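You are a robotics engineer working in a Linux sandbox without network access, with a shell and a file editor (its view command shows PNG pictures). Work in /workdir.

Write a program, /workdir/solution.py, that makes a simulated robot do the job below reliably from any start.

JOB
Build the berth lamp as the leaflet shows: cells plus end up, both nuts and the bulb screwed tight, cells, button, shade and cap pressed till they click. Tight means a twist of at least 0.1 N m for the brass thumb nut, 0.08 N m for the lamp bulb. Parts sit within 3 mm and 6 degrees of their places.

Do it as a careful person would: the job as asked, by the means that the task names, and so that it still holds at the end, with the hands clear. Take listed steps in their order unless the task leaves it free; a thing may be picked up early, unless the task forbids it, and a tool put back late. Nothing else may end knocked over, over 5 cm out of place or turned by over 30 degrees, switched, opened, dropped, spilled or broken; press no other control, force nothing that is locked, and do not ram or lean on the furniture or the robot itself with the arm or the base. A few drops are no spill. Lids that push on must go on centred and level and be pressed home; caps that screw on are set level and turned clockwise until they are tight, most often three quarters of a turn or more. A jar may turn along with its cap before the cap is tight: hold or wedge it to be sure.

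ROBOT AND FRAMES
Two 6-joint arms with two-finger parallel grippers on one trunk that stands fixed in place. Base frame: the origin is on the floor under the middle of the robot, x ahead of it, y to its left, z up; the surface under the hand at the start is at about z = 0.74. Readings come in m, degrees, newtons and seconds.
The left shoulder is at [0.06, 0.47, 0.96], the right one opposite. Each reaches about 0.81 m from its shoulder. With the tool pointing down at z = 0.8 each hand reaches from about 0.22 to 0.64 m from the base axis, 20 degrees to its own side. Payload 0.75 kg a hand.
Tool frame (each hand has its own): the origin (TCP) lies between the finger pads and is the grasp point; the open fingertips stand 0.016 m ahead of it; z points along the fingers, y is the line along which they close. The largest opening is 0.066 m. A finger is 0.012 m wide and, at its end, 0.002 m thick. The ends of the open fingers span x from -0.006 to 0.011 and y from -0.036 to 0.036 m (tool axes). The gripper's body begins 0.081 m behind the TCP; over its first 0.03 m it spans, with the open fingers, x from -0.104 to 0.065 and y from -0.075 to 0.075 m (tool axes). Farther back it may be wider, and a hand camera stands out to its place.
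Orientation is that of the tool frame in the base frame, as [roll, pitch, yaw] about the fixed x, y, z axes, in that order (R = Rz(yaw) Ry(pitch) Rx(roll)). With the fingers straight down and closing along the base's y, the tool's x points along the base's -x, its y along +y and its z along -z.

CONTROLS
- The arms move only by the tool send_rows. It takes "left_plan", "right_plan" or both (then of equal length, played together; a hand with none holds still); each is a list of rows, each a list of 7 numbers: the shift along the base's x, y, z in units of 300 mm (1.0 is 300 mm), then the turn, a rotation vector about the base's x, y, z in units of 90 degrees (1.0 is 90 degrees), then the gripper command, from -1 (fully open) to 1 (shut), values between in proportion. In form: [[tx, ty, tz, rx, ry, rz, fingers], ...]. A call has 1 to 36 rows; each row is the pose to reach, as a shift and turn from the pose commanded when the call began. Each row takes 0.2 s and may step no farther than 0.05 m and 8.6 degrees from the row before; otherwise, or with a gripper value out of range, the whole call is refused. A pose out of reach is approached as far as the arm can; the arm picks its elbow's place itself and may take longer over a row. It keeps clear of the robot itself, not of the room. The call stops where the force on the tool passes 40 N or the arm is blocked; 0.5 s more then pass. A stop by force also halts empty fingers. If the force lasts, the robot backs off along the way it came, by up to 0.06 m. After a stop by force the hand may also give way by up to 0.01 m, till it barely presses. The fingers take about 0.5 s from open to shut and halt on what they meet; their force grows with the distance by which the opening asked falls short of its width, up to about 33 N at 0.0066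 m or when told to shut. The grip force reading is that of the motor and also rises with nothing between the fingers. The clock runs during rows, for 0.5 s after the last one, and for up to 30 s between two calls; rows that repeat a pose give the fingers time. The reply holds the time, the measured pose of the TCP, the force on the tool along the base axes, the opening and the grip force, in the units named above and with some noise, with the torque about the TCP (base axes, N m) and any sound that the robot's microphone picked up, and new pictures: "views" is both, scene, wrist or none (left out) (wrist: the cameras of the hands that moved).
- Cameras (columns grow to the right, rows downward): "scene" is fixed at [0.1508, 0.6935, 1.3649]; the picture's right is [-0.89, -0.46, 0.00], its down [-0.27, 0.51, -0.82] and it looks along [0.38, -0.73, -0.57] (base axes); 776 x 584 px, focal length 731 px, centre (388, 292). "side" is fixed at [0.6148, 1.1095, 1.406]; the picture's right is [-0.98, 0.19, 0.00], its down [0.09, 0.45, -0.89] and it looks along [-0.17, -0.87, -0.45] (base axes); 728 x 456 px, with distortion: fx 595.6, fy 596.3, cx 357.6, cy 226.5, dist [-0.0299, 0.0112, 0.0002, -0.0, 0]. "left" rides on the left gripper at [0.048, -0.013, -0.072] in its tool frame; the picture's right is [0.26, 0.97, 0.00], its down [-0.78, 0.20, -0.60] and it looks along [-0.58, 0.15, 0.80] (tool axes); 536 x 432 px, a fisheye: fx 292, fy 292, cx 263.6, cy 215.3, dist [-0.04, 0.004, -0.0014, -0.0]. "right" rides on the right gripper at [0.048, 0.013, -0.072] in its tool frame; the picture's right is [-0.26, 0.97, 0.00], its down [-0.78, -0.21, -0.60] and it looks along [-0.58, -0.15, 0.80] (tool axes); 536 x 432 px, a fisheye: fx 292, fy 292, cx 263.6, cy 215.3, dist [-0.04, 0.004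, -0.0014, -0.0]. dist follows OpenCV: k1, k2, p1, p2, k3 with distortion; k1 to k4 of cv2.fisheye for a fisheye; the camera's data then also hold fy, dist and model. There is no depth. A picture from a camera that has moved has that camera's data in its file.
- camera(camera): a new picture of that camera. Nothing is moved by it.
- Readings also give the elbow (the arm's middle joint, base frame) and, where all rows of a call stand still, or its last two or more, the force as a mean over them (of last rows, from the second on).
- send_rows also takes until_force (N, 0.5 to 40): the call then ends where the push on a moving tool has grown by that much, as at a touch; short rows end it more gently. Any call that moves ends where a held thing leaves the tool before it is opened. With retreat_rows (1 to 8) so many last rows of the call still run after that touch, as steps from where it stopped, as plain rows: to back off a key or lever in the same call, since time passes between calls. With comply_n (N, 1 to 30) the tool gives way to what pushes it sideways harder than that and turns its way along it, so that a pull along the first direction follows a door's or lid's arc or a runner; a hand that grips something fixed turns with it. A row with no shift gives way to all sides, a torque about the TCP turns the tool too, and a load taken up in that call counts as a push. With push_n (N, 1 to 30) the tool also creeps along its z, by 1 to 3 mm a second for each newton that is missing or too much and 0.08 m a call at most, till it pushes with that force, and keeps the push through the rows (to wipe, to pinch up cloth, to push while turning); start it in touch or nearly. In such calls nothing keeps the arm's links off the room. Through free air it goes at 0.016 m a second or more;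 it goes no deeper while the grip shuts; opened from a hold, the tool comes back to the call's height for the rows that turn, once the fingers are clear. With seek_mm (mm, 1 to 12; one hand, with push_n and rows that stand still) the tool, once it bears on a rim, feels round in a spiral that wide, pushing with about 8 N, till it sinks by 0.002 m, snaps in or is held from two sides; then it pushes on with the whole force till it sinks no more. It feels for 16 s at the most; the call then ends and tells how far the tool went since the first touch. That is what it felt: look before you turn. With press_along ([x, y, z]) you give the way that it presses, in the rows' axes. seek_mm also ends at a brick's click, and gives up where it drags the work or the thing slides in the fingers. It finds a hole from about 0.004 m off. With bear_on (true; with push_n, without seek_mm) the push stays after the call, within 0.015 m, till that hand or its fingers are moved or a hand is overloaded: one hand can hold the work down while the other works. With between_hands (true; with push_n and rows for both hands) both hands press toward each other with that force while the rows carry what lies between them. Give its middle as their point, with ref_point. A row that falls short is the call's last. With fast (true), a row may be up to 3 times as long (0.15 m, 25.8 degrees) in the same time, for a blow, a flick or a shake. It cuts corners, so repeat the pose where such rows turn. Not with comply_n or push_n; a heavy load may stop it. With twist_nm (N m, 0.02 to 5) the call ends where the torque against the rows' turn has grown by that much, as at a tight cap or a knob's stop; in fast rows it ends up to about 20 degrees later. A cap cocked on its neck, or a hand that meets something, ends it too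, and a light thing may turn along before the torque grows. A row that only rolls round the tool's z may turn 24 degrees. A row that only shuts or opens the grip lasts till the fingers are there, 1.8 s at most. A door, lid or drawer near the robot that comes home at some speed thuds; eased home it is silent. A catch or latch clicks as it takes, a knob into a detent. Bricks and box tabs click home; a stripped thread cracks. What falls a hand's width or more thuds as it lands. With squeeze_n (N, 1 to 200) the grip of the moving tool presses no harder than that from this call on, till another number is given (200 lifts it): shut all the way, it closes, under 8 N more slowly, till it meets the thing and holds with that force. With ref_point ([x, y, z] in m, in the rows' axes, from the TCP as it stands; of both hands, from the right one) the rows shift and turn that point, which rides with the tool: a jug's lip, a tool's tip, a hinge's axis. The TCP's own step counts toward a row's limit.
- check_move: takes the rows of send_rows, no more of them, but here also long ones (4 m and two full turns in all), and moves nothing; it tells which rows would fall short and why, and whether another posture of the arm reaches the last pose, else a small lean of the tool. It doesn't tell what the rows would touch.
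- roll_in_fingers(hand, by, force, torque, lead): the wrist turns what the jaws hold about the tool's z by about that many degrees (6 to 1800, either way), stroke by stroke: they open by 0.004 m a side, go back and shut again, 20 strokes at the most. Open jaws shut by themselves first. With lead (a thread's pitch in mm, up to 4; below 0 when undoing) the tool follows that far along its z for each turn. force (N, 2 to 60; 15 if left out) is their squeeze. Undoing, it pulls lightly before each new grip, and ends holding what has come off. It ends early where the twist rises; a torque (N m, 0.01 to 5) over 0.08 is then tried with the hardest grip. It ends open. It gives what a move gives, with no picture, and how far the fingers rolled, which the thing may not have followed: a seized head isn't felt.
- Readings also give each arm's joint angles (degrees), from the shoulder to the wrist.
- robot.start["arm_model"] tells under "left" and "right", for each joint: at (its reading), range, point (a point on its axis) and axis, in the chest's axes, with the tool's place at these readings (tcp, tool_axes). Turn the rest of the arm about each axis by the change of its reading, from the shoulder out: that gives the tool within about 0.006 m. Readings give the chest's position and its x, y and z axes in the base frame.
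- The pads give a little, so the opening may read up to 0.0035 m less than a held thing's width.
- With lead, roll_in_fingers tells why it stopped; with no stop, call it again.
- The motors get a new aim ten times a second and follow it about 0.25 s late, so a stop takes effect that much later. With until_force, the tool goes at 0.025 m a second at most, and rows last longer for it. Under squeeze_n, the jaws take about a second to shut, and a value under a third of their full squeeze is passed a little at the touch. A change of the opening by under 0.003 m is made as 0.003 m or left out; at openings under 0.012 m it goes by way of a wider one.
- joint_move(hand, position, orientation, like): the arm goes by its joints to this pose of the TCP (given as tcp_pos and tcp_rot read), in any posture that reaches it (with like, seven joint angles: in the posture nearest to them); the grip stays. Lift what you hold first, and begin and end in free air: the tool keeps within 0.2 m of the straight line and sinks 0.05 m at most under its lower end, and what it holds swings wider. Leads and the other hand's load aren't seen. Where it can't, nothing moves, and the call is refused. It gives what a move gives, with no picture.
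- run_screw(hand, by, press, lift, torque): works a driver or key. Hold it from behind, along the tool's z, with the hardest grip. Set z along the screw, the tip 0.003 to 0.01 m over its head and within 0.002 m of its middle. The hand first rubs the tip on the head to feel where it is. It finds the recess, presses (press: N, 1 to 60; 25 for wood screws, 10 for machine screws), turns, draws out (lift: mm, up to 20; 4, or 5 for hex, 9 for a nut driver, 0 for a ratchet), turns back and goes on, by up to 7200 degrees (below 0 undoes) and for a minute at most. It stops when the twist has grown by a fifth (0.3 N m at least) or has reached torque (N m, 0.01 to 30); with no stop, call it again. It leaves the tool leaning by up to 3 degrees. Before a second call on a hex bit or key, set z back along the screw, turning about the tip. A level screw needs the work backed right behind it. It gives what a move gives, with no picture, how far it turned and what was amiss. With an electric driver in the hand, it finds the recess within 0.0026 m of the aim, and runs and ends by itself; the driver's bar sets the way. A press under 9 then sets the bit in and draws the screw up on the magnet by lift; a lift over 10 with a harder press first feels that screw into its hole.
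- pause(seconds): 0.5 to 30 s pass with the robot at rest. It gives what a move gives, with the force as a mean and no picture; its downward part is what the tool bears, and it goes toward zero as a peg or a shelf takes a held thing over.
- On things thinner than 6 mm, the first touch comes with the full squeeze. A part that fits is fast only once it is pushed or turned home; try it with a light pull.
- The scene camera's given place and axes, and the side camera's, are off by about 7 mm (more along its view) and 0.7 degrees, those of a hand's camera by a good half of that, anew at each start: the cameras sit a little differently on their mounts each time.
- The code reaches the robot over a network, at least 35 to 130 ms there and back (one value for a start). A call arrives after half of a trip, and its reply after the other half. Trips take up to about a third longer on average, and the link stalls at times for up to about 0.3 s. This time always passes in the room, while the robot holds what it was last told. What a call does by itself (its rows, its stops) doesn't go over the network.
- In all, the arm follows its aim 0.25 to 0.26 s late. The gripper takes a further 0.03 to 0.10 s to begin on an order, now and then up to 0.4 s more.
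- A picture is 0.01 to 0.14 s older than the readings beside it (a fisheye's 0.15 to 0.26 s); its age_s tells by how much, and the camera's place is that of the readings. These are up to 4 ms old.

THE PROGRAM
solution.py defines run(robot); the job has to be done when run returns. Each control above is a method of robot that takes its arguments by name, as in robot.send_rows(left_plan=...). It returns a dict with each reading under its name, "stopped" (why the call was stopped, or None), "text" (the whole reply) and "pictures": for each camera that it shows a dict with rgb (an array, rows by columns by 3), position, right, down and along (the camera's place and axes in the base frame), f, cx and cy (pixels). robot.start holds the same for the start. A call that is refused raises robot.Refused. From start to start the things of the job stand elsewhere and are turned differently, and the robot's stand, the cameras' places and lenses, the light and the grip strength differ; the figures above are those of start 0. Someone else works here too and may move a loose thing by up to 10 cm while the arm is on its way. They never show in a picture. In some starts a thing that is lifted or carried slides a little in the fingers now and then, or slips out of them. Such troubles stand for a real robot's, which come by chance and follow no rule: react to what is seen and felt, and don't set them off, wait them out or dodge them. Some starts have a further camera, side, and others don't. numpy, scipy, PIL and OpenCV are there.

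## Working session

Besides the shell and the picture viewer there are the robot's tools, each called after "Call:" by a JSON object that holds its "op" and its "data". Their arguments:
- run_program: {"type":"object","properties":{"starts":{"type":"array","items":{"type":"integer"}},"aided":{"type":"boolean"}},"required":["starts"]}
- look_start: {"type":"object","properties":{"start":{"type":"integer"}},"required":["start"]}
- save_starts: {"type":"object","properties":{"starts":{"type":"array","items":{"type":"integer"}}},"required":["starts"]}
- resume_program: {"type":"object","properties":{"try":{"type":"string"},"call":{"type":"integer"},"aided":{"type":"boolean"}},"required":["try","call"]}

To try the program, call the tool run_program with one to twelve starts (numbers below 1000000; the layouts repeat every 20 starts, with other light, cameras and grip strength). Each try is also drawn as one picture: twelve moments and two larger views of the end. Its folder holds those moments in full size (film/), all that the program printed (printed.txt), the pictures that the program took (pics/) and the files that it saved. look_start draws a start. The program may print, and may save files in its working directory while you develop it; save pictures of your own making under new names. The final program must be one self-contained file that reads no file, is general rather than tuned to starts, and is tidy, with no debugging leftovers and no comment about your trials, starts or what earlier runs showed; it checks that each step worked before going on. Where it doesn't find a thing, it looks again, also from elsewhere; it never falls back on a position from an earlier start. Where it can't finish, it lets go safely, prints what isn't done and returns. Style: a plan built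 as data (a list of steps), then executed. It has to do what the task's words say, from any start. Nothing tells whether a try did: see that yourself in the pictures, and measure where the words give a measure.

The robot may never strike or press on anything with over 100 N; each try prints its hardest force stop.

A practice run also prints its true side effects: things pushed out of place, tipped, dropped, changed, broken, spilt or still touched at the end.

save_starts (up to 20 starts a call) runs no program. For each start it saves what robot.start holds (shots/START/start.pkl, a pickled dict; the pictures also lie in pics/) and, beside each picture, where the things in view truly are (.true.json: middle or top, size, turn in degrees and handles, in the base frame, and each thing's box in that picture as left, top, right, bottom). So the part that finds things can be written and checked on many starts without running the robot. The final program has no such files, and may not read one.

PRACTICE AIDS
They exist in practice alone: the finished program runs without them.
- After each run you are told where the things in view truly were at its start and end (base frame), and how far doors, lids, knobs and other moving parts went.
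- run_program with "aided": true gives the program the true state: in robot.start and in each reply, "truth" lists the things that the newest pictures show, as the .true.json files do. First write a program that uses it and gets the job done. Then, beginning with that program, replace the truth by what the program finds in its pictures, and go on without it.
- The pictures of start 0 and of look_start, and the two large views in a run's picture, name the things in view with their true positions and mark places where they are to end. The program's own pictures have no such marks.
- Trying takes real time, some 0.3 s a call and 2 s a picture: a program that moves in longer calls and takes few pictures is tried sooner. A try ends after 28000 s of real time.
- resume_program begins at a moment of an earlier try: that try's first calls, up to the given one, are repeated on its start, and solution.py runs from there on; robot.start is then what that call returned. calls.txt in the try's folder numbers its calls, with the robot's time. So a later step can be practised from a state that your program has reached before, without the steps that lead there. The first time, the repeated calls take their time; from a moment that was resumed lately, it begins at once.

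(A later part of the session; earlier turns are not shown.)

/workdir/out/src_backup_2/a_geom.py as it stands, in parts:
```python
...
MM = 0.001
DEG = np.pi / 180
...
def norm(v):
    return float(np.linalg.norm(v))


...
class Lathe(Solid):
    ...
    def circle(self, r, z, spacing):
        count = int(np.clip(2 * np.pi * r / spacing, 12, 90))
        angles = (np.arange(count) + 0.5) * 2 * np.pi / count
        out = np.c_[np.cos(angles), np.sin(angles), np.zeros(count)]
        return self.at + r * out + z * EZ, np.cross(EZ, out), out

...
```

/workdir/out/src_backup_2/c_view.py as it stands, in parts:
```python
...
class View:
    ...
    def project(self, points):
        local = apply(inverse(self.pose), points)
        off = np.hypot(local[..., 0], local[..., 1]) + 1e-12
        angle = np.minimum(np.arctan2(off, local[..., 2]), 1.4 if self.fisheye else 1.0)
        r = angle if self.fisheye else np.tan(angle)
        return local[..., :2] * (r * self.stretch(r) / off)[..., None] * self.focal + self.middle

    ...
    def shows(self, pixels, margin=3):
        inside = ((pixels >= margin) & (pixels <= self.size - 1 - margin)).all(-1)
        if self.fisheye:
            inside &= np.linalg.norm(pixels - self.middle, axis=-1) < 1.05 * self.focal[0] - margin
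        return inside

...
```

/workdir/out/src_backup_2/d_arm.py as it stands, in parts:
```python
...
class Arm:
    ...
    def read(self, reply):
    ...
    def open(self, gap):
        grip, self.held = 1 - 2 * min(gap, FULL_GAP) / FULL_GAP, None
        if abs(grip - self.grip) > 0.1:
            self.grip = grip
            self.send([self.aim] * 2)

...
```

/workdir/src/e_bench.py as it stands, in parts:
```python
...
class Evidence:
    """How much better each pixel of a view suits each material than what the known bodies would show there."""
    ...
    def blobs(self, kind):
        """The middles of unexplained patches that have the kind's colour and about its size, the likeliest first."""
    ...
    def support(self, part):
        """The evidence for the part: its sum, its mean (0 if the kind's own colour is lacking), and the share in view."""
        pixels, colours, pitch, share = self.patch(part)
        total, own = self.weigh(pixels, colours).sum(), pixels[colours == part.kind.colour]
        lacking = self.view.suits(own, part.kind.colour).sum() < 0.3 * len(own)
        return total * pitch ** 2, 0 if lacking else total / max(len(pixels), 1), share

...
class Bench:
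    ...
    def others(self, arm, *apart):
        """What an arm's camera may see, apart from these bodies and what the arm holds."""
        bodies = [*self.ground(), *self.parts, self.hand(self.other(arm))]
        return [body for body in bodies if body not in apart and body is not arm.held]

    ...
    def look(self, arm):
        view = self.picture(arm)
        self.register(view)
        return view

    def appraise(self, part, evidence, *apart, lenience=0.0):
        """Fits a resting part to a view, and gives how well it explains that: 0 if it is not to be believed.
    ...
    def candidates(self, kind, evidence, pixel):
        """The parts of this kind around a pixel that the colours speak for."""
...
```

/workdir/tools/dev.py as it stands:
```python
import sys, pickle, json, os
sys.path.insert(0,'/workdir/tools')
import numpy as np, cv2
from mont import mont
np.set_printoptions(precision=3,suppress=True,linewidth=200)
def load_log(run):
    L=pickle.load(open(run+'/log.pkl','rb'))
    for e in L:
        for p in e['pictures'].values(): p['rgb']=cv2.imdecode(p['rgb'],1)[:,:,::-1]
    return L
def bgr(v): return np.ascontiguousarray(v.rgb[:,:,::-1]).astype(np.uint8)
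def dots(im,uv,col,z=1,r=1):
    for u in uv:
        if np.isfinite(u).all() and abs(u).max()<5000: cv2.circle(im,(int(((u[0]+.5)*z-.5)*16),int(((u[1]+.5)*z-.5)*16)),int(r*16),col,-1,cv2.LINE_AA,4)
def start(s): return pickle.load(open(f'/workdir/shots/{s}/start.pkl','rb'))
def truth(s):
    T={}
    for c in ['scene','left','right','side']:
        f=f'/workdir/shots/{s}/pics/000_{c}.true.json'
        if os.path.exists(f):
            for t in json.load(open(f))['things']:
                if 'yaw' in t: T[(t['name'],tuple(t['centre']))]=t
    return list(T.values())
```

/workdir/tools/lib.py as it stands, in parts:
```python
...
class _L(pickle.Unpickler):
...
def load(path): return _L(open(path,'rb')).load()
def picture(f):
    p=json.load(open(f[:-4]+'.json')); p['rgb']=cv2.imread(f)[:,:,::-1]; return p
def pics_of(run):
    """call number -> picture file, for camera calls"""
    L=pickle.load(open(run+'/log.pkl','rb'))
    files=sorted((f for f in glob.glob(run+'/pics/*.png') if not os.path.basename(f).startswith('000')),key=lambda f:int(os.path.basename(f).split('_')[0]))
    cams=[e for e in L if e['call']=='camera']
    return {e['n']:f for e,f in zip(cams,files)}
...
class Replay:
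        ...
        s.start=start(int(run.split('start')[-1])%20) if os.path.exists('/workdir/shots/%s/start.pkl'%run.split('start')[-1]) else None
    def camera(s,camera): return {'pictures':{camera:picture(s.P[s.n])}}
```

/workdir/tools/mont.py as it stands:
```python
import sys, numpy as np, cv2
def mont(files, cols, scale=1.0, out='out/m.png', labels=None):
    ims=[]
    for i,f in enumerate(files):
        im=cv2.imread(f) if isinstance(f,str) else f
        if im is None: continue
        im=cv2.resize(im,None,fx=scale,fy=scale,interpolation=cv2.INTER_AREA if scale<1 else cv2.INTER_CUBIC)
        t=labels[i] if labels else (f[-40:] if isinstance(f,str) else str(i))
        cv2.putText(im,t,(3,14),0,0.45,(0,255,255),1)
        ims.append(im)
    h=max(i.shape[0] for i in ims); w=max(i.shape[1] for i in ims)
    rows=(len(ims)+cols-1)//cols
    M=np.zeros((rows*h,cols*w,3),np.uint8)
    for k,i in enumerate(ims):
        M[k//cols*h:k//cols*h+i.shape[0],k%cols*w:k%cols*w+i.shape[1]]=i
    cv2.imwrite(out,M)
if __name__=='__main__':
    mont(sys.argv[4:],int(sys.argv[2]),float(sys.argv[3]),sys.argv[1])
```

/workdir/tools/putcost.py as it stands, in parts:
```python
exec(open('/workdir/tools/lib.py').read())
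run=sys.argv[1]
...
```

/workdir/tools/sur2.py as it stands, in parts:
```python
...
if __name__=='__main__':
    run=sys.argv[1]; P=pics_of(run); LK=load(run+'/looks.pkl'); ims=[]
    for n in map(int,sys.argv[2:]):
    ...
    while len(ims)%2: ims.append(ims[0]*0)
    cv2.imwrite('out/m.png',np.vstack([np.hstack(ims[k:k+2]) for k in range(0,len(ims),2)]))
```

```bash
cd /workdir; export OPENBLAS_NUM_THREADS=1; cat > tools/miss.py <<'EOF'
"""miss.py RUN KIND x y n... : why a part near x y (mm) was not found in these looks"""
exec(open('/workdir/tools/lib.py').read())
import io
run,kind=sys.argv[1],globals()[sys.argv[2]]; at=np.array([float(sys.argv[3]),float(sys.argv[4]),750])*MM
P=pics_of(run); LK=load(run+'/looks.pkl'); ims=[]
for n in map(int,sys.argv[5:]):
    b=_L(io.BytesIO(LK[n][0])).load(); arm=b.arms[LK[n][1]=='right']
    class R:
        def camera(s,camera): return {'pictures':{camera:picture(P[n])}}
    b.robot=R(); v=b.look(arm); b.parts=[p for p in b.parts if not(p.kind is kind and norm(p.middle-at)<.03)]
    px=v.project(at); ev=Evidence(v,b.others(arm)); blobs=ev.blobs(kind)
    print(n,'px',px,'dist %.2f'%norm(at-v.eye),'blobs',[np.round(x).tolist() for x in blobs[:8]])
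    if v.shows(px):
        for c in b.candidates(kind,ev,px)[:8]:
            s=b.appraise(c,ev); t,m,sh=ev.support(c); print('    ',c.middle/MM,'tilt %.0f score %.1f mean %.2f share %.2f edges %.2f'%(c.tilt/DEG,s,m,sh,c.merit/m if m else -1))
    im=np.clip(v.rgb[:,:,::-1]*1.25,0,255).astype(np.uint8).copy(); cv2.circle(im,tuple(np.int32(px)),25,(0,255,255),1); cv2.putText(im,str(n),(5,20),0,.7,(255,255,255),2); ims.append(im)
while len(ims)%3: ims.append(ims[0]*0)
cv2.imwrite('out/m.png',np.vstack([np.hstack(ims[k:k+3]) for k in range(0,len(ims),3)]))
EOF
grep -n "button" runs/027_start55/detail.txt | grep -v survey | head -5 | cut -c1-160; python tools/miss.py runs/027_start55 BUTTON 519 -357 18 24 30 36 42 54
```

```text
779:[989 1700s] inspect button True [ 519.32 -357.59  747.84] tilt 0 moved [-0.71 -0.2  -0.1 ]
780:[989 1700s] plan button [ 519.32 -357.59  747.84] tilt 0 right cost 0.3 lean 0
785:[997 1714s] shut on button right tcp [ 520.26 -358.09  759.59] F [-1.6 -0.7  0.9] gap 19.0 {}
788:[999 1716s] CHECKPOINT taken button
804:[1010 1740s]    sunk button [ 0.04 -0.03 19.36]
18 px [171.2  147.59] dist 0.30 blobs [[173.0, 149.0], [421.0, 420.0], [39.0, 126.0], [72.0, 147.0], [356.0, 384.0]]
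     [ 519.28 -356.44  748.01] tilt 180 score 530.1 mean 1.42 share 1.00 edges 0.97
     [ 519.5  -356.64  748.  ] tilt 0 score 512.1 mean 1.47 share 1.00 edges 0.92
     [ 518.47 -355.2   749.74] tilt 90 score 285.4 mean 1.50 share 1.00 edges 0.53
     [ 517.96 -356.4   749.75] tilt 90 score 325.1 mean 1.67 share 1.00 edges 0.60
     [ 519.11 -355.28  749.76] tilt 90 score 297.9 mean 1.41 share 1.00 edges 0.56
     [ 517.57 -356.06  749.74] tilt 90 score 314.3 mean 1.67 share 1.00 edges 0.57
24 px [ 80.43 294.48] dist 0.43 blobs [[299.0, 371.0], [358.0, 371.0]]
     [ 520.81 -358.69  748.  ] tilt 0 score 0.0 mean 0.00 share 0.00 edges -1.00
     [ 520.81 -358.69  748.  ] tilt 180 score 0.0 mean 0.00 share 0.00 edges -1.00
     [ 519.21 -357.2   749.76] tilt 90 score 0.0 mean 0.00 share 0.00 edges -1.00
     [ 519.21 -357.2   749.76] tilt 90 score 0.0 mean 0.00 share 0.00 edges -1.00
     [ 519.21 -357.2   749.76] tilt 90 score 0.0 mean 0.00 share 0.00 edges -1.00
     [ 519.21 -357.2   749.76] tilt 90 score 0.0 mean 0.00 share 0.00 edges -1.00
30 px [283.13 265.58] dist 0.32 blobs [[284.0, 266.0]]
     [ 518.57 -357.25  749.78] tilt 90 score 290.9 mean 1.56 share 1.00 edges 0.65
     [ 518.34 -356.98  749.78] tilt 90 score 252.4 mean 1.65 share 1.00 edges 0.55
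     [ 518.19 -357.63  749.75] tilt 90 score 305.0 mean 1.60 share 1.00 edges 0.67
     [ 517.91 -357.69  749.76] tilt 90 score 258.8 mean 1.61 share 1.00 edges 0.57
     [ 519.04 -357.28  747.98] tilt 0 score 429.7 mean 1.32 share 1.00 edges 0.96
     [ 518.72 -357.32  748.01] tilt 180 score 426.3 mean 1.32 share 1.00 edges 0.95
36 px [368.16  85.8 ] dist 0.26 blobs [[366.0, 88.0], [323.0, 196.0]]
     [ 519.74 -357.14  748.02] tilt 0 score 410.5 mean 1.33 share 1.00 edges 0.73
     [ 519.85 -357.37  748.01] tilt 180 score 478.1 mean 1.23 share 1.00 edges 0.90
     [ 519.82 -356.91  749.77] tilt 90 score 0.0 mean 1.20 share 1.00 edges 0.40
     [ 520.53 -357.4   749.76] tilt 90 score 0.0 mean 1.16 share 1.00 edges 0.46
     [ 519.52 -356.72  749.77] tilt 90 score 0.0 mean 1.20 share 1.00 edges 0.39
     [ 519.46 -357.46  749.77] tilt 90 score 0.0 mean 1.23 share 1.00 edges 0.37
42 px [156.62 325.57] dist 0.40 blobs []
     [ 521.17 -357.1   748.  ] tilt 0 score 0.0 mean 0.00 share 0.00 edges -1.00
     [ 521.17 -357.1   748.  ] tilt 180 score 0.0 mean 0.00 share 0.00 edges -1.00
     [ 519.26 -357.01  749.76] tilt 90 score 0.0 mean 0.00 share 0.00 edges -1.00
     [ 519.26 -357.01  749.76] tilt 90 score 0.0 mean 0.00 share 0.00 edges -1.00
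     [ 519.26 -357.01  749.76] tilt 90 score 0.0 mean 0.00 share 0.00 edges -1.00
     [ 519.26 -357.01  749.76] tilt 90 score 0.0 mean 0.00 share 0.00 edges -1.00
54 px [291.96 368.02] dist 0.44 blobs [[293.0, 367.0], [202.0, 382.0]]
     [ 516.8  -359.34  749.77] tilt 90 score 174.2 mean 1.52 share 1.00 edges 0.78
     [ 516.68 -358.91  749.75] tilt 90 score 157.2 mean 1.46 share 1.00 edges 0.72
     [ 515.5  -359.69  749.77] tilt 90 score 169.0 mean 1.30 share 1.00 edges 0.78
     [ 515.57 -359.31  749.78] tilt 90 score 161.1 mean 1.35 share 1.00 edges 0.71
     [ 517.58 -358.14  748.02] tilt 180 score 212.2 mean 1.15 share 1.00 edges 0.97
     [ 516.76 -358.68  749.78] tilt 90 score 161.6 mean 1.24 share 1.00 edges 0.75
     [ 517.65 -358.16  748.03] tilt 0 score 191.5 mean 1.10 share 1.00 edges 0.91
```

```bash
cd /workdir && ls && ls src tools exp 2>/dev/null && wc -l src/* && cat tools/build.sh tools/ed.py
```

```text
exp
old
out
pics
runs
shots
solution.py
src
start0
tools
exp:
e10.py
e11.py
e12.py
e13.py
e14.py
e15.py
e16.py
e2.py
e3.py
e4.py
e5.py
e6.py
e7.py
e8.py
e9.py

src:
a_geom.py
b_models.py
c_view.py
d_arm.py
e_bench.py
f_plan.py
g_skills.py
h_main.py
palette.py
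z_dev.py

tools:
an1.py
an10.py
an11.py
an12.py
an13.py
an14.py
an2.py
an3.py
an4.py
an5.py
an6.py
an7.py
an8.py
an9.py
brass.py
btn.py
build.sh
bundle.py
cands.py
cands10.py
cands11.py
cands2.py
cands3.py
cands4.py
cands5.py
cands6.py
cands7.py
cands8.py
cands9.py
cellcol.py
closeups.py
crop.py
det.py
det0.py
det1.py
dev.py
ed.py
fake.py
fake_hooks.py
fits.py
fits2.py
fk1.py
flip.py
idn.py
kin0.py
lib.py
load1.py
miss.py
mont.py
nut2.py
odds.py
ortho.py
own.py
own2.py
pal.py
pal1.py
pal2.py
pal3.py
pal4.py
ph2.py
phant.py
putcost.py
qs.py
reach.py
relook.py
score.sh
shape.py
sur.py
sur2.py
sur3.py
sur4.py
t1.py
tips.py
track.py
tune.py
txt.py
zoom.py
   350 src/a_geom.py
   110 src/b_models.py
   279 src/c_view.py
   369 src/d_arm.py
   382 src/e_bench.py
   222 src/f_plan.py
   245 src/g_skills.py
   257 src/h_main.py
    24 src/palette.py
   177 src/z_dev.py
  2415 total
#!/bin/bash
# build.sh            -> final program ; build.sh dev [exp.py] -> with the dev harness
cd /workdir
F="src/a_geom.py src/b_models.py src/palette.py src/c_view.py src/d_arm.py src/e_bench.py $(ls src/[f-y]_*.py 2>/dev/null)"
if [ "$1" = dev ]; then cat $F src/z_dev.py $2 > solution.py; else cat $F > solution.py; fi
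python -c "import ast;ast.parse(open('solution.py').read())"
import glob
def path(f): return glob.glob('/workdir/src/%s*.py'%f)[0]
def sub(f,a,b,c=1):
    f=path(f); s=open(f).read(); assert a in s,(f,a); open(f,'w').write(s.replace(a,b,c))
def between(f,a,b,new):
    """replaces from the start of a up to (not including) b"""
    f=path(f); s=open(f).read(); i=s.index(a); j=s.index(b,i) if b else len(s); open(f,'w').write(s[:i]+new+s[j:])
```

```bash
cd /workdir && cat src/f_plan.py
```

```text
# ---------------------------------------------------------------- room to move

FINGER_SKIN = {sign: np.vstack([solids[0].skin(9 * MM), solids[1].skin(30 * MM)]) for sign, solids in FINGERS.items()}
PALM_SKIN = skin(PALM, 24 * MM)
AMPLE = 0.02


def hand_pose(point, yaw=0.0, lean=0.0, toward=0.0):
    """The tool pointing down with its camera at azimuth yaw + 180, then leaning its fingers toward an azimuth."""
    return pose(point, about(2, toward) @ about(1, -lean) @ about(2, yaw - toward) @ about(1, np.pi))


def hand_skin(gap):
    """Points on the hand, and the margin that each should keep: the farther from the fingertips, the more."""
    points = np.vstack([*(FINGER_SKIN[sign] + sign * gap / 2 * EY for sign in FINGER_SKIN), PALM_SKIN])
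    return points, 0.05 * (TIP[2] - points[:, 2])


def room(poses, points, margins, obstacles):
    """For each pose, how far these points stay from the obstacles beyond their margins, up to AMPLE.

    The obstacles are bodies, each with the distance that is to be kept from it on top of that.
    """
    placed = (poses[:, None, :3, :3] @ points[..., None])[..., 0] + poses[:, None, :3, 3]
    least = np.full(placed.shape[:2], AMPLE)
    for body, berth in obstacles:
        distance = body.distance(placed.reshape(-1, 3), AMPLE + berth + margins.max()).reshape(least.shape)
        least = np.minimum(least, distance - margins - berth)
    return least.min(1)


def crowding(clearance):
    """A cost that grows as the room shrinks, and steeply once it is used up."""
    return np.exp(-np.maximum(clearance, 0) / (2 * MM)) + (np.minimum(clearance, 0) / (0.7 * MM)) ** 2


def lean_of(poses):
    return np.arccos(np.clip(-poses[..., 2, 2], -1, 1))


def awkwardness(poses):
    """A cost for leaning, the more where one finger is lower than the other."""
    return lean_of(poses) ** 2 + (poses[..., 2, 1] / 0.25) ** 2


class Choice:
    """Tool poses in an array with a cost each. The room around one is reckoned only when it would be the best."""

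    def __init__(self, arm, poses, costs, clearance):
        self.poses, self.clearance = poses, clearance
        self.costs = costs + strain(arm.posture(poses)) + strain(arm.posture(shifted(poses, 0.04 * EZ))) / 2
        self.costs[lean_of(poses) > 62 * DEG] = np.inf
        self.checked = ~np.isfinite(self.costs)

    def check(self, row):
        """Adds the crowding to the cheapest unchecked poses of a row; False if its best pose was checked already."""
        if self.checked[row, self.costs[row].argmin()]:
            return False
        columns = np.argsort(np.where(self.checked[row], np.inf, self.costs[row]))[:8]
        columns = columns[~self.checked[row, columns]]
        self.costs[row, columns] += crowding(self.clearance(row, self.poses[row, columns]))
        self.checked[row, columns] = True
        return True

    def best(self, row):
        return self.poses[row, self.costs[row].argmin()]


def cheapest(*choices):
    """The row whose best poses cost least together, and that cost."""
    while True:
        totals = sum(choice.costs.min(1) for choice in choices)
        row = totals.argmin()
        if not any(choice.check(row) for choice in choices):
            return row, totals[row]


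class Grip:
    """A way to hold a part: the tool's pose in the part's frame."""

    def __init__(self, at, width, cost):
        self.pose, self.width, self.cost = at, width, cost
        self.opening = min(width + 10 * MM, FULL_GAP)


def grips_of(kind, most_slant=175):
    """Grips across a part, at slants to its axis up to the given one; a small part may also be taken by its ends."""
    grips = []
    for (i, height), (j, depth) in itertools.product(enumerate(kind.heights), enumerate(kind.depths)):
        for slant in np.arange(-most_slant, most_slant + 1, 5) * DEG:
            middle = TIP if slant else TIP - 2 * MM * EX
            at = pose(height * EZ, about(1, np.pi + slant)) @ pose(depth * EZ - middle)
            grips.append(Grip(at, kind.width, 0.3 * i + 0.3 * j))
    if kind in (CELL, NUT, BUTTON) and most_slant >= 90:
        for sign in (1, -1):
            at = pose(kind.middle, about(0, sign * np.pi / 2)) @ pose(3.5 * MM * EZ - TIP)
            grips.append(Grip(at, kind.height, 1.0))
    return grips


def spun(T, count=24):
    """The pose turned about its own z in even steps, beginning with its x as upright as can be."""
    up = T[2, :3] if abs(T[2, 2]) < 0.9 else EX
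    return T @ pose(rotation=about(2, azimuth(up) + np.arange(count) * 2 * np.pi / count))


class Mover(Bench):
    """Plans the hands' poses and the ways between them."""

    def __init__(self, robot):
        super().__init__(robot)
        self.busy, self.vain = self.arms[0], []

    def staleness(self, poses):
        """A cost for poses like those from which looking or taking has failed, so that the next try differs."""
        cost = np.zeros(poses.shape[:-2])
        for T in self.vain:
            cosine = (np.einsum('...ij,ij->...', poses[..., :3, :3], T[:3, :3]) - 1) / 2
            cost += 3 * np.exp((cosine - 1) / 0.2 - np.sum((poses[..., :3, 3] - T[:3, 3]) ** 2, -1) / 0.06 ** 2)
        return cost

    def obstacles(self, arm, *apart):
        berths = {self.table: 0.3 * MM, self.board: 0.3 * MM, self.platform: 0.012}
        berths.update({body: 1.5 * MM for body in self.parts + self.clutter})
        return [(body, berths.get(body, 0.025)) for body in self.others(arm, *apart) + self.clutter]

    def clearance(self, arm, poses, gap, *apart, rise=0.0):
        """The room that the hand has at these poses, and on its way up from them."""
        obstacles = self.obstacles(arm, *apart)
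        steps = np.arange(0, rise + 1e-6, 0.015)
        return np.min([room(shifted(poses, step * EZ), *hand_skin(gap), obstacles) for step in steps], 0)

    def park(self, arm):
        if not arm.parked:
            self.move(arm, hand_pose([0.28, 0.42 * arm.outward, 1.0]))
            arm.parked = True

    def stand_clear(self):
        for arm in (self.other(self.busy), self.busy):
            self.park(arm)

    def travel(self, arm, T):
        """Goes to a pose, with the other arm out of the way."""
        self.park(self.other(arm))
        self.busy, arm.parked = arm, False
        self.move(arm, T)

    def stand_by(self, arm, point):
        """Brings an arm to where its camera sees the other one work at a point."""
        arm.parked = False
        self.move(arm, self.viewpoint(arm, point, (-0.17, 0, 0.1)))

    def move(self, arm, T):
        """Goes straight up till there is room, across by the joints as high as it takes, and straight down to a pose."""
        points, margins = hand_skin(arm.gap)
        if arm.held:
            points = np.vstack([points, apply(arm.in_hand, arm.held.kind.skin)])
            margins = np.r_[margins, np.zeros(len(arm.held.kind.skin))]
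        obstacles = self.obstacles(arm)
        space = lambda postures: np.minimum(room(arm.calibration.tool(postures), points, margins, obstacles), 0.015)

        def way_up(start):
            postures = arm.posture(shifted(start, np.arange(12)[:, None] * 0.01 * EZ))
            return postures[:1 + np.argmax(space(postures) - np.isinf(strain(postures)))]

        arm.regain_aim()
        up, down, ways = way_up(arm.tool), way_up(T)[::-1], []
        for rise in np.array([0, 4, 8, 14, 22, 32]) * DEG:
            corners, way = [up[-1], up[-1] - rise * LIFT, down[0] - rise * LIFT, down[0]], [up[-1]]
            for a, b in zip(corners, corners[1:]):
                count = int(np.ceil(np.abs((b - a) / [3.5, 3, 4, 7, 7, 7.5]).max() / DEG))
                way += [a + (b - a) * k / count for k in range(1, count + 1)] + [b] * int(rise > 0)
            least = space(np.linspace(way[:-1], way[1:], 4, endpoint=False).reshape(-1, 6)).min() if way[1:] else AMPLE
            ways.append((least, way))
            if least > space(np.array([up[-1], down[0]])).min() - 3 * MM:
                break
        arm.follow([*up[1:], *max(ways, key=lambda way: way[0])[1], *down[:-1], down[-1]])

    def viewpoint(self, arm, point, spot, along=None, lowest=0.0):
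        """A pose that has a point at a spot of the tool's frame, seen aslant from above and, if given, along a line."""
        angles = np.arange(0, 360, 20) * DEG
        yaw, lean, toward = (a.ravel() for a in np.meshgrid(angles, np.array([0, 15, 30, 42]) * DEG, angles))
        poses = hand_pose(point, yaw, lean, toward) @ pose(-np.asarray(spot, float))
        sight = unit(point - (poses @ arm.calibration.mount())[:, :3, 3])
        costs = (8 * (sight[:, 2] + 0.85)) ** 2 + lean + np.where(poses[:, 2, 3] < lowest, np.inf, 0)
        costs += 0.2 * np.abs(arm.posture(poses) - arm.q).max(1) - 0.3 * sight @ unit((self.board.place - point) * [1, 1, 0])
        if along is not None:
            costs += 6 * (sight @ np.cross(EZ, along)) ** 2
        costs += self.staleness(poses)
        choice = Choice(arm, poses[None], costs[None], lambda _, some: self.clearance(arm, some, FULL_GAP) - 0.01)
        if cheapest(choice)[1] > 30:
            raise Failed(f'the {arm.side} hand has no room to look from')
        return choice.best(0)

    def plan_move(self, arm, part, grips, goals, costs=0.0):
        """The best grip to take a part to one of these poses: its cost, the grip, and the tool's pose to take it."""
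        holds = np.array([grip.pose for grip in grips])[:, None]
        spins = spun(part.pose)
        takes = spins @ holds
        clearance = lambda row, poses: self.clearance(arm, poses, grips[row].opening, part, rise=0.03)
        take_costs = np.array([[grip.cost] for grip in grips]) + awkwardness(takes) + self.staleness(takes)
        if part.kind.is_round:
            puts = goals @ holds
        else:
            puts = goals @ (inverse(part.pose) @ takes).reshape(-1, 1, 4, 4)
            takes, take_costs, grips = takes.reshape(-1, 1, 4, 4), take_costs.reshape(-1, 1), np.repeat(grips, len(spins))
        take = Choice(arm, takes, take_costs, clearance)
        put = Choice(arm, puts, costs + awkwardness(puts), clearance)
        row, cost = cheapest(take, put)
        return cost, grips[row], take.best(row)

    def plan_put(self, arm, goals, costs=0.0, wound=False):
        """The best of these poses for the part in hand; if wound, one that leaves a long turn to the wrist."""
        puts = (goals @ inverse(arm.in_hand))[None]
        costs = costs + wound * (arm.posture(puts) @ arm.roll + np.pi)
        put = Choice(arm, puts, costs + awkwardness(puts),
                     lambda _, poses: self.clearance(arm, poses, arm.gap + 10 * MM, rise=0.03))
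        if np.isinf(cheapest(put)[1]):
            raise Failed(f'the {arm.held.kind.name} cannot be brought to its place with this grip')
        return put.best(0) @ arm.in_hand
```

```bash
cd /workdir && cat src/g_skills.py
```

```text
# ---------------------------------------------------------------- handling loose parts

LAMP_PLACES = np.array([(0.333, y, TABLE_Z) for y in np.arange(-0.015, 0.04, 0.002)])
SPOTS = np.array([(x, y * side, TABLE_Z) for x in (0.28, 0.32, 0.36) for y in np.arange(0.15, 0.37, 0.035)
                  for side in (1, -1)])
SURVEY = [(-0.08, 0.18), (-0.08, -0.18), (-0.17, 0.05), (-0.17, -0.05), (-0.1, 0.33), (-0.1, -0.33), (0.08, 0.25),
          (0.08, -0.25), (-0.25, 0.22), (-0.25, -0.22), (0.06, 0.04), (0.06, -0.04), (-0.25, 0.42), (-0.25, -0.42)]


class Handler(Mover):
    """Finds loose parts, takes them and sets them down."""

    def __init__(self, robot):
        super().__init__(robot)
        self.upset = False

    def arm_for(self, point):
        return self.arms[int(point[1] < 0)]

    def get_ready(self):
        """Finds the board with the first camera that shows it, then the hands' cameras, then the parts."""
        for camera in ('scene', 'side', 'left', 'right'):
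            if not self.board and camera in self.robot.start['pictures']:
                self.find_board(View(self.robot.camera(camera=camera)['pictures'][camera]))
        self.stand_clear()
        if not self.board:
            raise Failed('the parts board was not found')
        for arm in self.arms:
            self.find_mount(arm)
        for k, target in enumerate(SURVEY):
            if k < 4 or self.missing():
                self.survey(self.board.place + [*target, 0])

    def survey(self, point):
        """Looks over the table around a point."""
        arm = self.arm_for(point)
        self.travel(arm, self.viewpoint(arm, point, (-0.17, 0, 0.15), lowest=0.92))
        arm.open(FULL_GAP)
        self.take_stock(self.look(arm))

    def take_stock(self, view):
        self.check_known(view)
        self.find_missing(view)

    def find(self, kind):
        """A loose part of this kind, looked at closely."""
        targets = [self.board.place + [*target, 0] for target in SURVEY]
        for _ in range(len(SURVEY) + 6):
            parts = [part for part in self.loose() if part.kind is kind]
            if parts:
                part = min(parts, key=lambda part: (part.tilt > 0.3, norm(part.place - self.foot.place)))
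                if self.inspect(part):
                    return part
                targets.insert(0, part.place)
            if targets:
                self.survey(targets.pop(0))
        raise Failed(f'no {kind.name} was found')

    def inspect(self, part):
        """Looks closely at a part, if need be from a second side. Tells whether it is there, and else forgets it."""
        arm, kind = self.arm_for(part.middle), part.kind
        along = None if np.sin(part.tilt) < 0.7 else part.pose[:3, 2]
        if along is not None and kind in (CELL, BULB):
            along = np.cross(EZ, along)
        for _ in range(2):
            self.travel(arm, self.viewpoint(arm, part.middle, (0, 0, 0.05 + kind.reach), along))
            arm.open(FULL_GAP)
            view = self.look(arm)
            if kind is FOOT and view.shows_lamp:
                return True
            self.touched(3 * (kind is FOOT))
            found = self.identify(kind, Evidence(view, self.others(arm, part)), view.project(part.heart), part)
            if found:
                part.move_to(found.pose)
                part.seen_from = found.seen_from
                break
            self.vain.append(arm.tool)
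        else:
            self.parts.remove(part)
        self.take_stock(view)
        return part in self.parts

    def best_move(self, part, grips, goals, costs=0.0):
        """The cost, the grip, the tool's pose and the arm for taking a part to one of these poses."""
        arms = [arm for arm in self.arms if part.middle[1] * arm.outward > -0.12]
        return min(((*self.plan_move(arm, part, grips, goals, costs), arm) for arm in arms), key=lambda move: move[0])

    def pick(self, arm, part, grip, take):
        """Takes a part, and lifts it a little."""
        self.vain.append(take)
        if part.kind.is_round:
            part.pose = take @ inverse(grip.pose)
        hold = inverse(part.pose) @ take
        top = apply(part.pose, part.kind.skin)[:, 2].max()
        along_fingers = EZ - take[2, 1] * take[:3, 1]
        above = along_fingers / along_fingers[2] * max(top - apply(take, TIP)[2] + 0.012, 0.025)
        self.travel(arm, shifted(take, above))
        arm.open(grip.opening)
        if not self.confirm(part, self.look(arm)):
            raise Failed(f'the {part.kind.name} is no longer where it was')
        arm.go(shifted(part.pose @ hold, above))
        arm.land(part.pose @ hold, TIP, 1.0, 2.0)
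        if (apply(arm.tool, TIP) - apply(part.pose @ hold, TIP))[2] > 5 * MM:
            raise Failed(f'the hand met something above the {part.kind.name}')
        arm.shut_on(grip.width, part.kind.name)
        arm.hold(part)
        arm.go(shifted(arm.tool, 0.03 * EZ), 0.006, free=False)
        self.check_load(arm)
        self.vain.pop()

    def check_load(self, arm):
        """Looks how the part sits in the fingers: as it was taken, unless another pose suits the picture better."""
        view = self.look(arm)
        fit, in_hand = self.fit_load(view, arm.as_taken, 0.5, 1)
        for shift, angle, enough in ((2, 6, 0.8), (5, 20, 0.6)):
            if fit.share < enough:
                wider, slid = self.fit_load(view, arm.in_hand, shift, angle)
                if wider.share > max(fit.share + 0.08, 0.45):
                    fit, in_hand, arm.as_taken = wider, slid, slid
        if fit.share > 0.4:
            arm.in_hand = in_hand
        arm.held.pose = arm.tool @ arm.in_hand

    def withdraw(self, arm, play=10 * MM):
        arm.release(play)
        arm.go(arm.tool @ pose(-0.012 * EZ), 0.006, free=False)
        arm.go(shifted(arm.tool, 0.025 * EZ), free=False)

    def free_spots(self, part):
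        """The nearest places on the table with room around them, and a cost for each."""
        others = [other for other in self.parts if other is not part]
        gaps = np.min([np.linalg.norm((SPOTS - other.middle)[:, :2], axis=1) - other.kind.reach for other in others], 0)
        costs = 4 * np.linalg.norm(SPOTS - part.middle, axis=1) + 4 * np.abs(np.abs(SPOTS[:, 1]) - 0.22)
        costs += (np.minimum(gaps - part.kind.reach - 0.04, 0) / 0.015) ** 2
        best = np.argsort(costs)[:4]
        return SPOTS[best], costs[best]

    def resting_places(self, part):
        """Poses on the table that bring a part nearer to standing within easy reach, and a cost for each."""
        kind, goals, costs = part.kind, [], []
        for spot, cost in zip(*self.free_spots(part)):
            outward = azimuth(spot - self.arm_for(spot).chain.shoulder)
            goals += list(spun(kind.resting(np.eye(3), *spot), 12))
            costs += [cost] * 12
            for way in (np.arange(-2, 3) * 40 * DEG if kind.tumbles and part.tilt > 1 else []):
                goals += list(spun(kind.resting(about(2, outward + way) @ about(1, np.pi / 2), *spot), 4))
                costs += [cost + 8 + abs(way)] * 4
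        return np.array(goals), np.array(costs)

    def stage(self, part):
        """Stands a part on a free place within easy reach, or lays it so that the next grip can."""
        goals, costs = self.resting_places(part)
        cost, grip, take, arm = self.best_move(part, grips_of(part.kind, 175 if part.kind.tumbles else 45), goals, costs)
        if cost > 60:
            raise Failed(f'there is no room to take the {part.kind.name}')
        self.pick(arm, part, grip, take)
        self.set_down(arm)

    def set_down(self, arm):
        """Sets the part in hand on a free place; where it cannot be made to rest there, as it lies in the fingers."""
        part = arm.held
        goals, costs = self.resting_places(part)
        as_held = [part.kind.resting(spin @ part.pose[:3, :3], *spot) for spot in self.free_spots(part)[0]
                   for spin in about(2, np.arange(12) * 30 * DEG)]
        goal = self.plan_put(arm, np.vstack([goals, as_held]), np.r_[costs, np.full(len(as_held), 80)])
        self.travel(arm, shifted(goal, 0.02 * EZ) @ inverse(arm.in_hand))
        self.check_load(arm)
        arm.land(shifted(goal, -2 * MM * EZ) @ inverse(arm.in_hand), arm.in_hand[:3, 3], 3.0, 1.5, 7 * MM)
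        part.pose, part.seen_from = shifted(goal, (part.place - goal[:3, 3]) * [1, 1, 0]), np.inf
        self.withdraw(arm, 14 * MM)

    def recover(self):
        """After a mishap, sets down a loose part that the hand holds, or else draws the hand back."""
        if self.upset:
            self.touched(1.5)
            if self.busy.held and not self.busy.held.carrier:
                self.set_down(self.busy)
            else:
                self.busy.release()
                self.busy.regain_aim()
                self.withdraw(self.busy)
            self.upset = False

    def lamp_place(self):
        """Where the left elbow is as much bent over the right post as the right one is over the bulb."""
        elbows = [arm.posture(hand_pose(LAMP_PLACES + offset))[:, 2]
                  for arm, offset in zip(self.arms, ([0, -0.04, 0.095], [0, 0, 0.115]))]
        return LAMP_PLACES[np.minimum(*elbows).argmax()]

    def in_the_way(self, part, place):
        """Whether a part lies near the foot's way to a place."""
        way = np.linspace(self.foot.place, place - 0.048 * EX, 20)
        return np.linalg.norm((way - part.middle)[:, :2], axis=1).min() < 0.08 + part.kind.reach

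    def fetch_foot(self):
        """Draws the heavy foot by its cell holder to where both hands reach it from straight above."""
        foot, place = self.find(FOOT), self.lamp_place()
        for _ in range(12):
            part = next((part for part in self.loose() if part.kind.tumbles and self.in_the_way(part, place)), None)
            if part and self.inspect(part) and self.in_the_way(part, place):
                self.stage(part)

        def holder_grip(arm, far, at):
            """The farther the foot stands, the nearer to its end the holder is taken, and the more from the side."""
            lean = np.interp(at[0, 3], [place[0], 0.5], [12 * DEG, 42 * DEG])
            point = np.array([-30 * far, 0, 22.6]) * MM
            return at @ hand_pose(point, 0, lean, -15 * DEG * far * arm.outward) @ pose(-TIP)

        arm, far = min(itertools.product(self.arms, (0, 0.5, 1)),
                       key=lambda way: strain(way[0].posture(holder_grip(*way, foot.pose))) + 0.6 * way[1])
        grasp = functools.partial(holder_grip, arm, far)
        self.travel(arm, shifted(grasp(foot.pose), 0.065 * EZ))
        arm.open(FOOT.width + 10 * MM)
        for height in (0.03, 0.012):
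            if not self.look(arm).shows_lamp:
                raise Failed('the lamp foot is no longer where it was')
            arm.go(shifted(grasp(foot.pose), height * EZ))
        arm.land(grasp(foot.pose), TIP, 1.5, 2.0)
        arm.shut_on(FOOT.width, FOOT.name)
        self.draw_foot(arm, place - 6 * MM * EX, grasp)
        self.withdraw(arm)
        arm.go(shifted(arm.tool, 0.04 * EZ))
        if not self.look(arm).shows_lamp or norm((foot.place - place)[:2]) > 0.014:
            raise Failed('the lamp foot did not come along')

    def draw_foot(self, arm, place, grasp):
        """Slides the gripped foot to a place, pulling as hard as it takes."""
        pull, self.foot_doubt = 3.0, sliding(5, 5)
        where = lambda: apply(arm.tool, TIP) - apply(grasp(pose()), TIP)
        for _ in range(25):
            here = where()
            way = (place - here) * [1, 1, 0]
            self.foot.pose = pose(np.r_[here[:2], self.floor(here)])
            if norm(way) < 0.007 or arm.gap < FOOT.width / 2:
                break
            step = unit(way) * min(norm(way), 0.02)
            there = np.r_[(here + step)[:2], self.floor(here + step + 0.03 * EX)]
            more = arm.exerting(pull * unit(way) + 2 * EZ, TIP)
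            aims = [aim + more for aim in arm.aims(arm.line(grasp(pose(there)), 0.005))[0]]
            arm.send(aims + aims[-1:])
            gained = (where() - here) @ unit(way)
            pull = np.clip(pull + (norm(step) - gained) / (4 * MM), 0, 18)
        arm.follow([arm.q], free=False)
```

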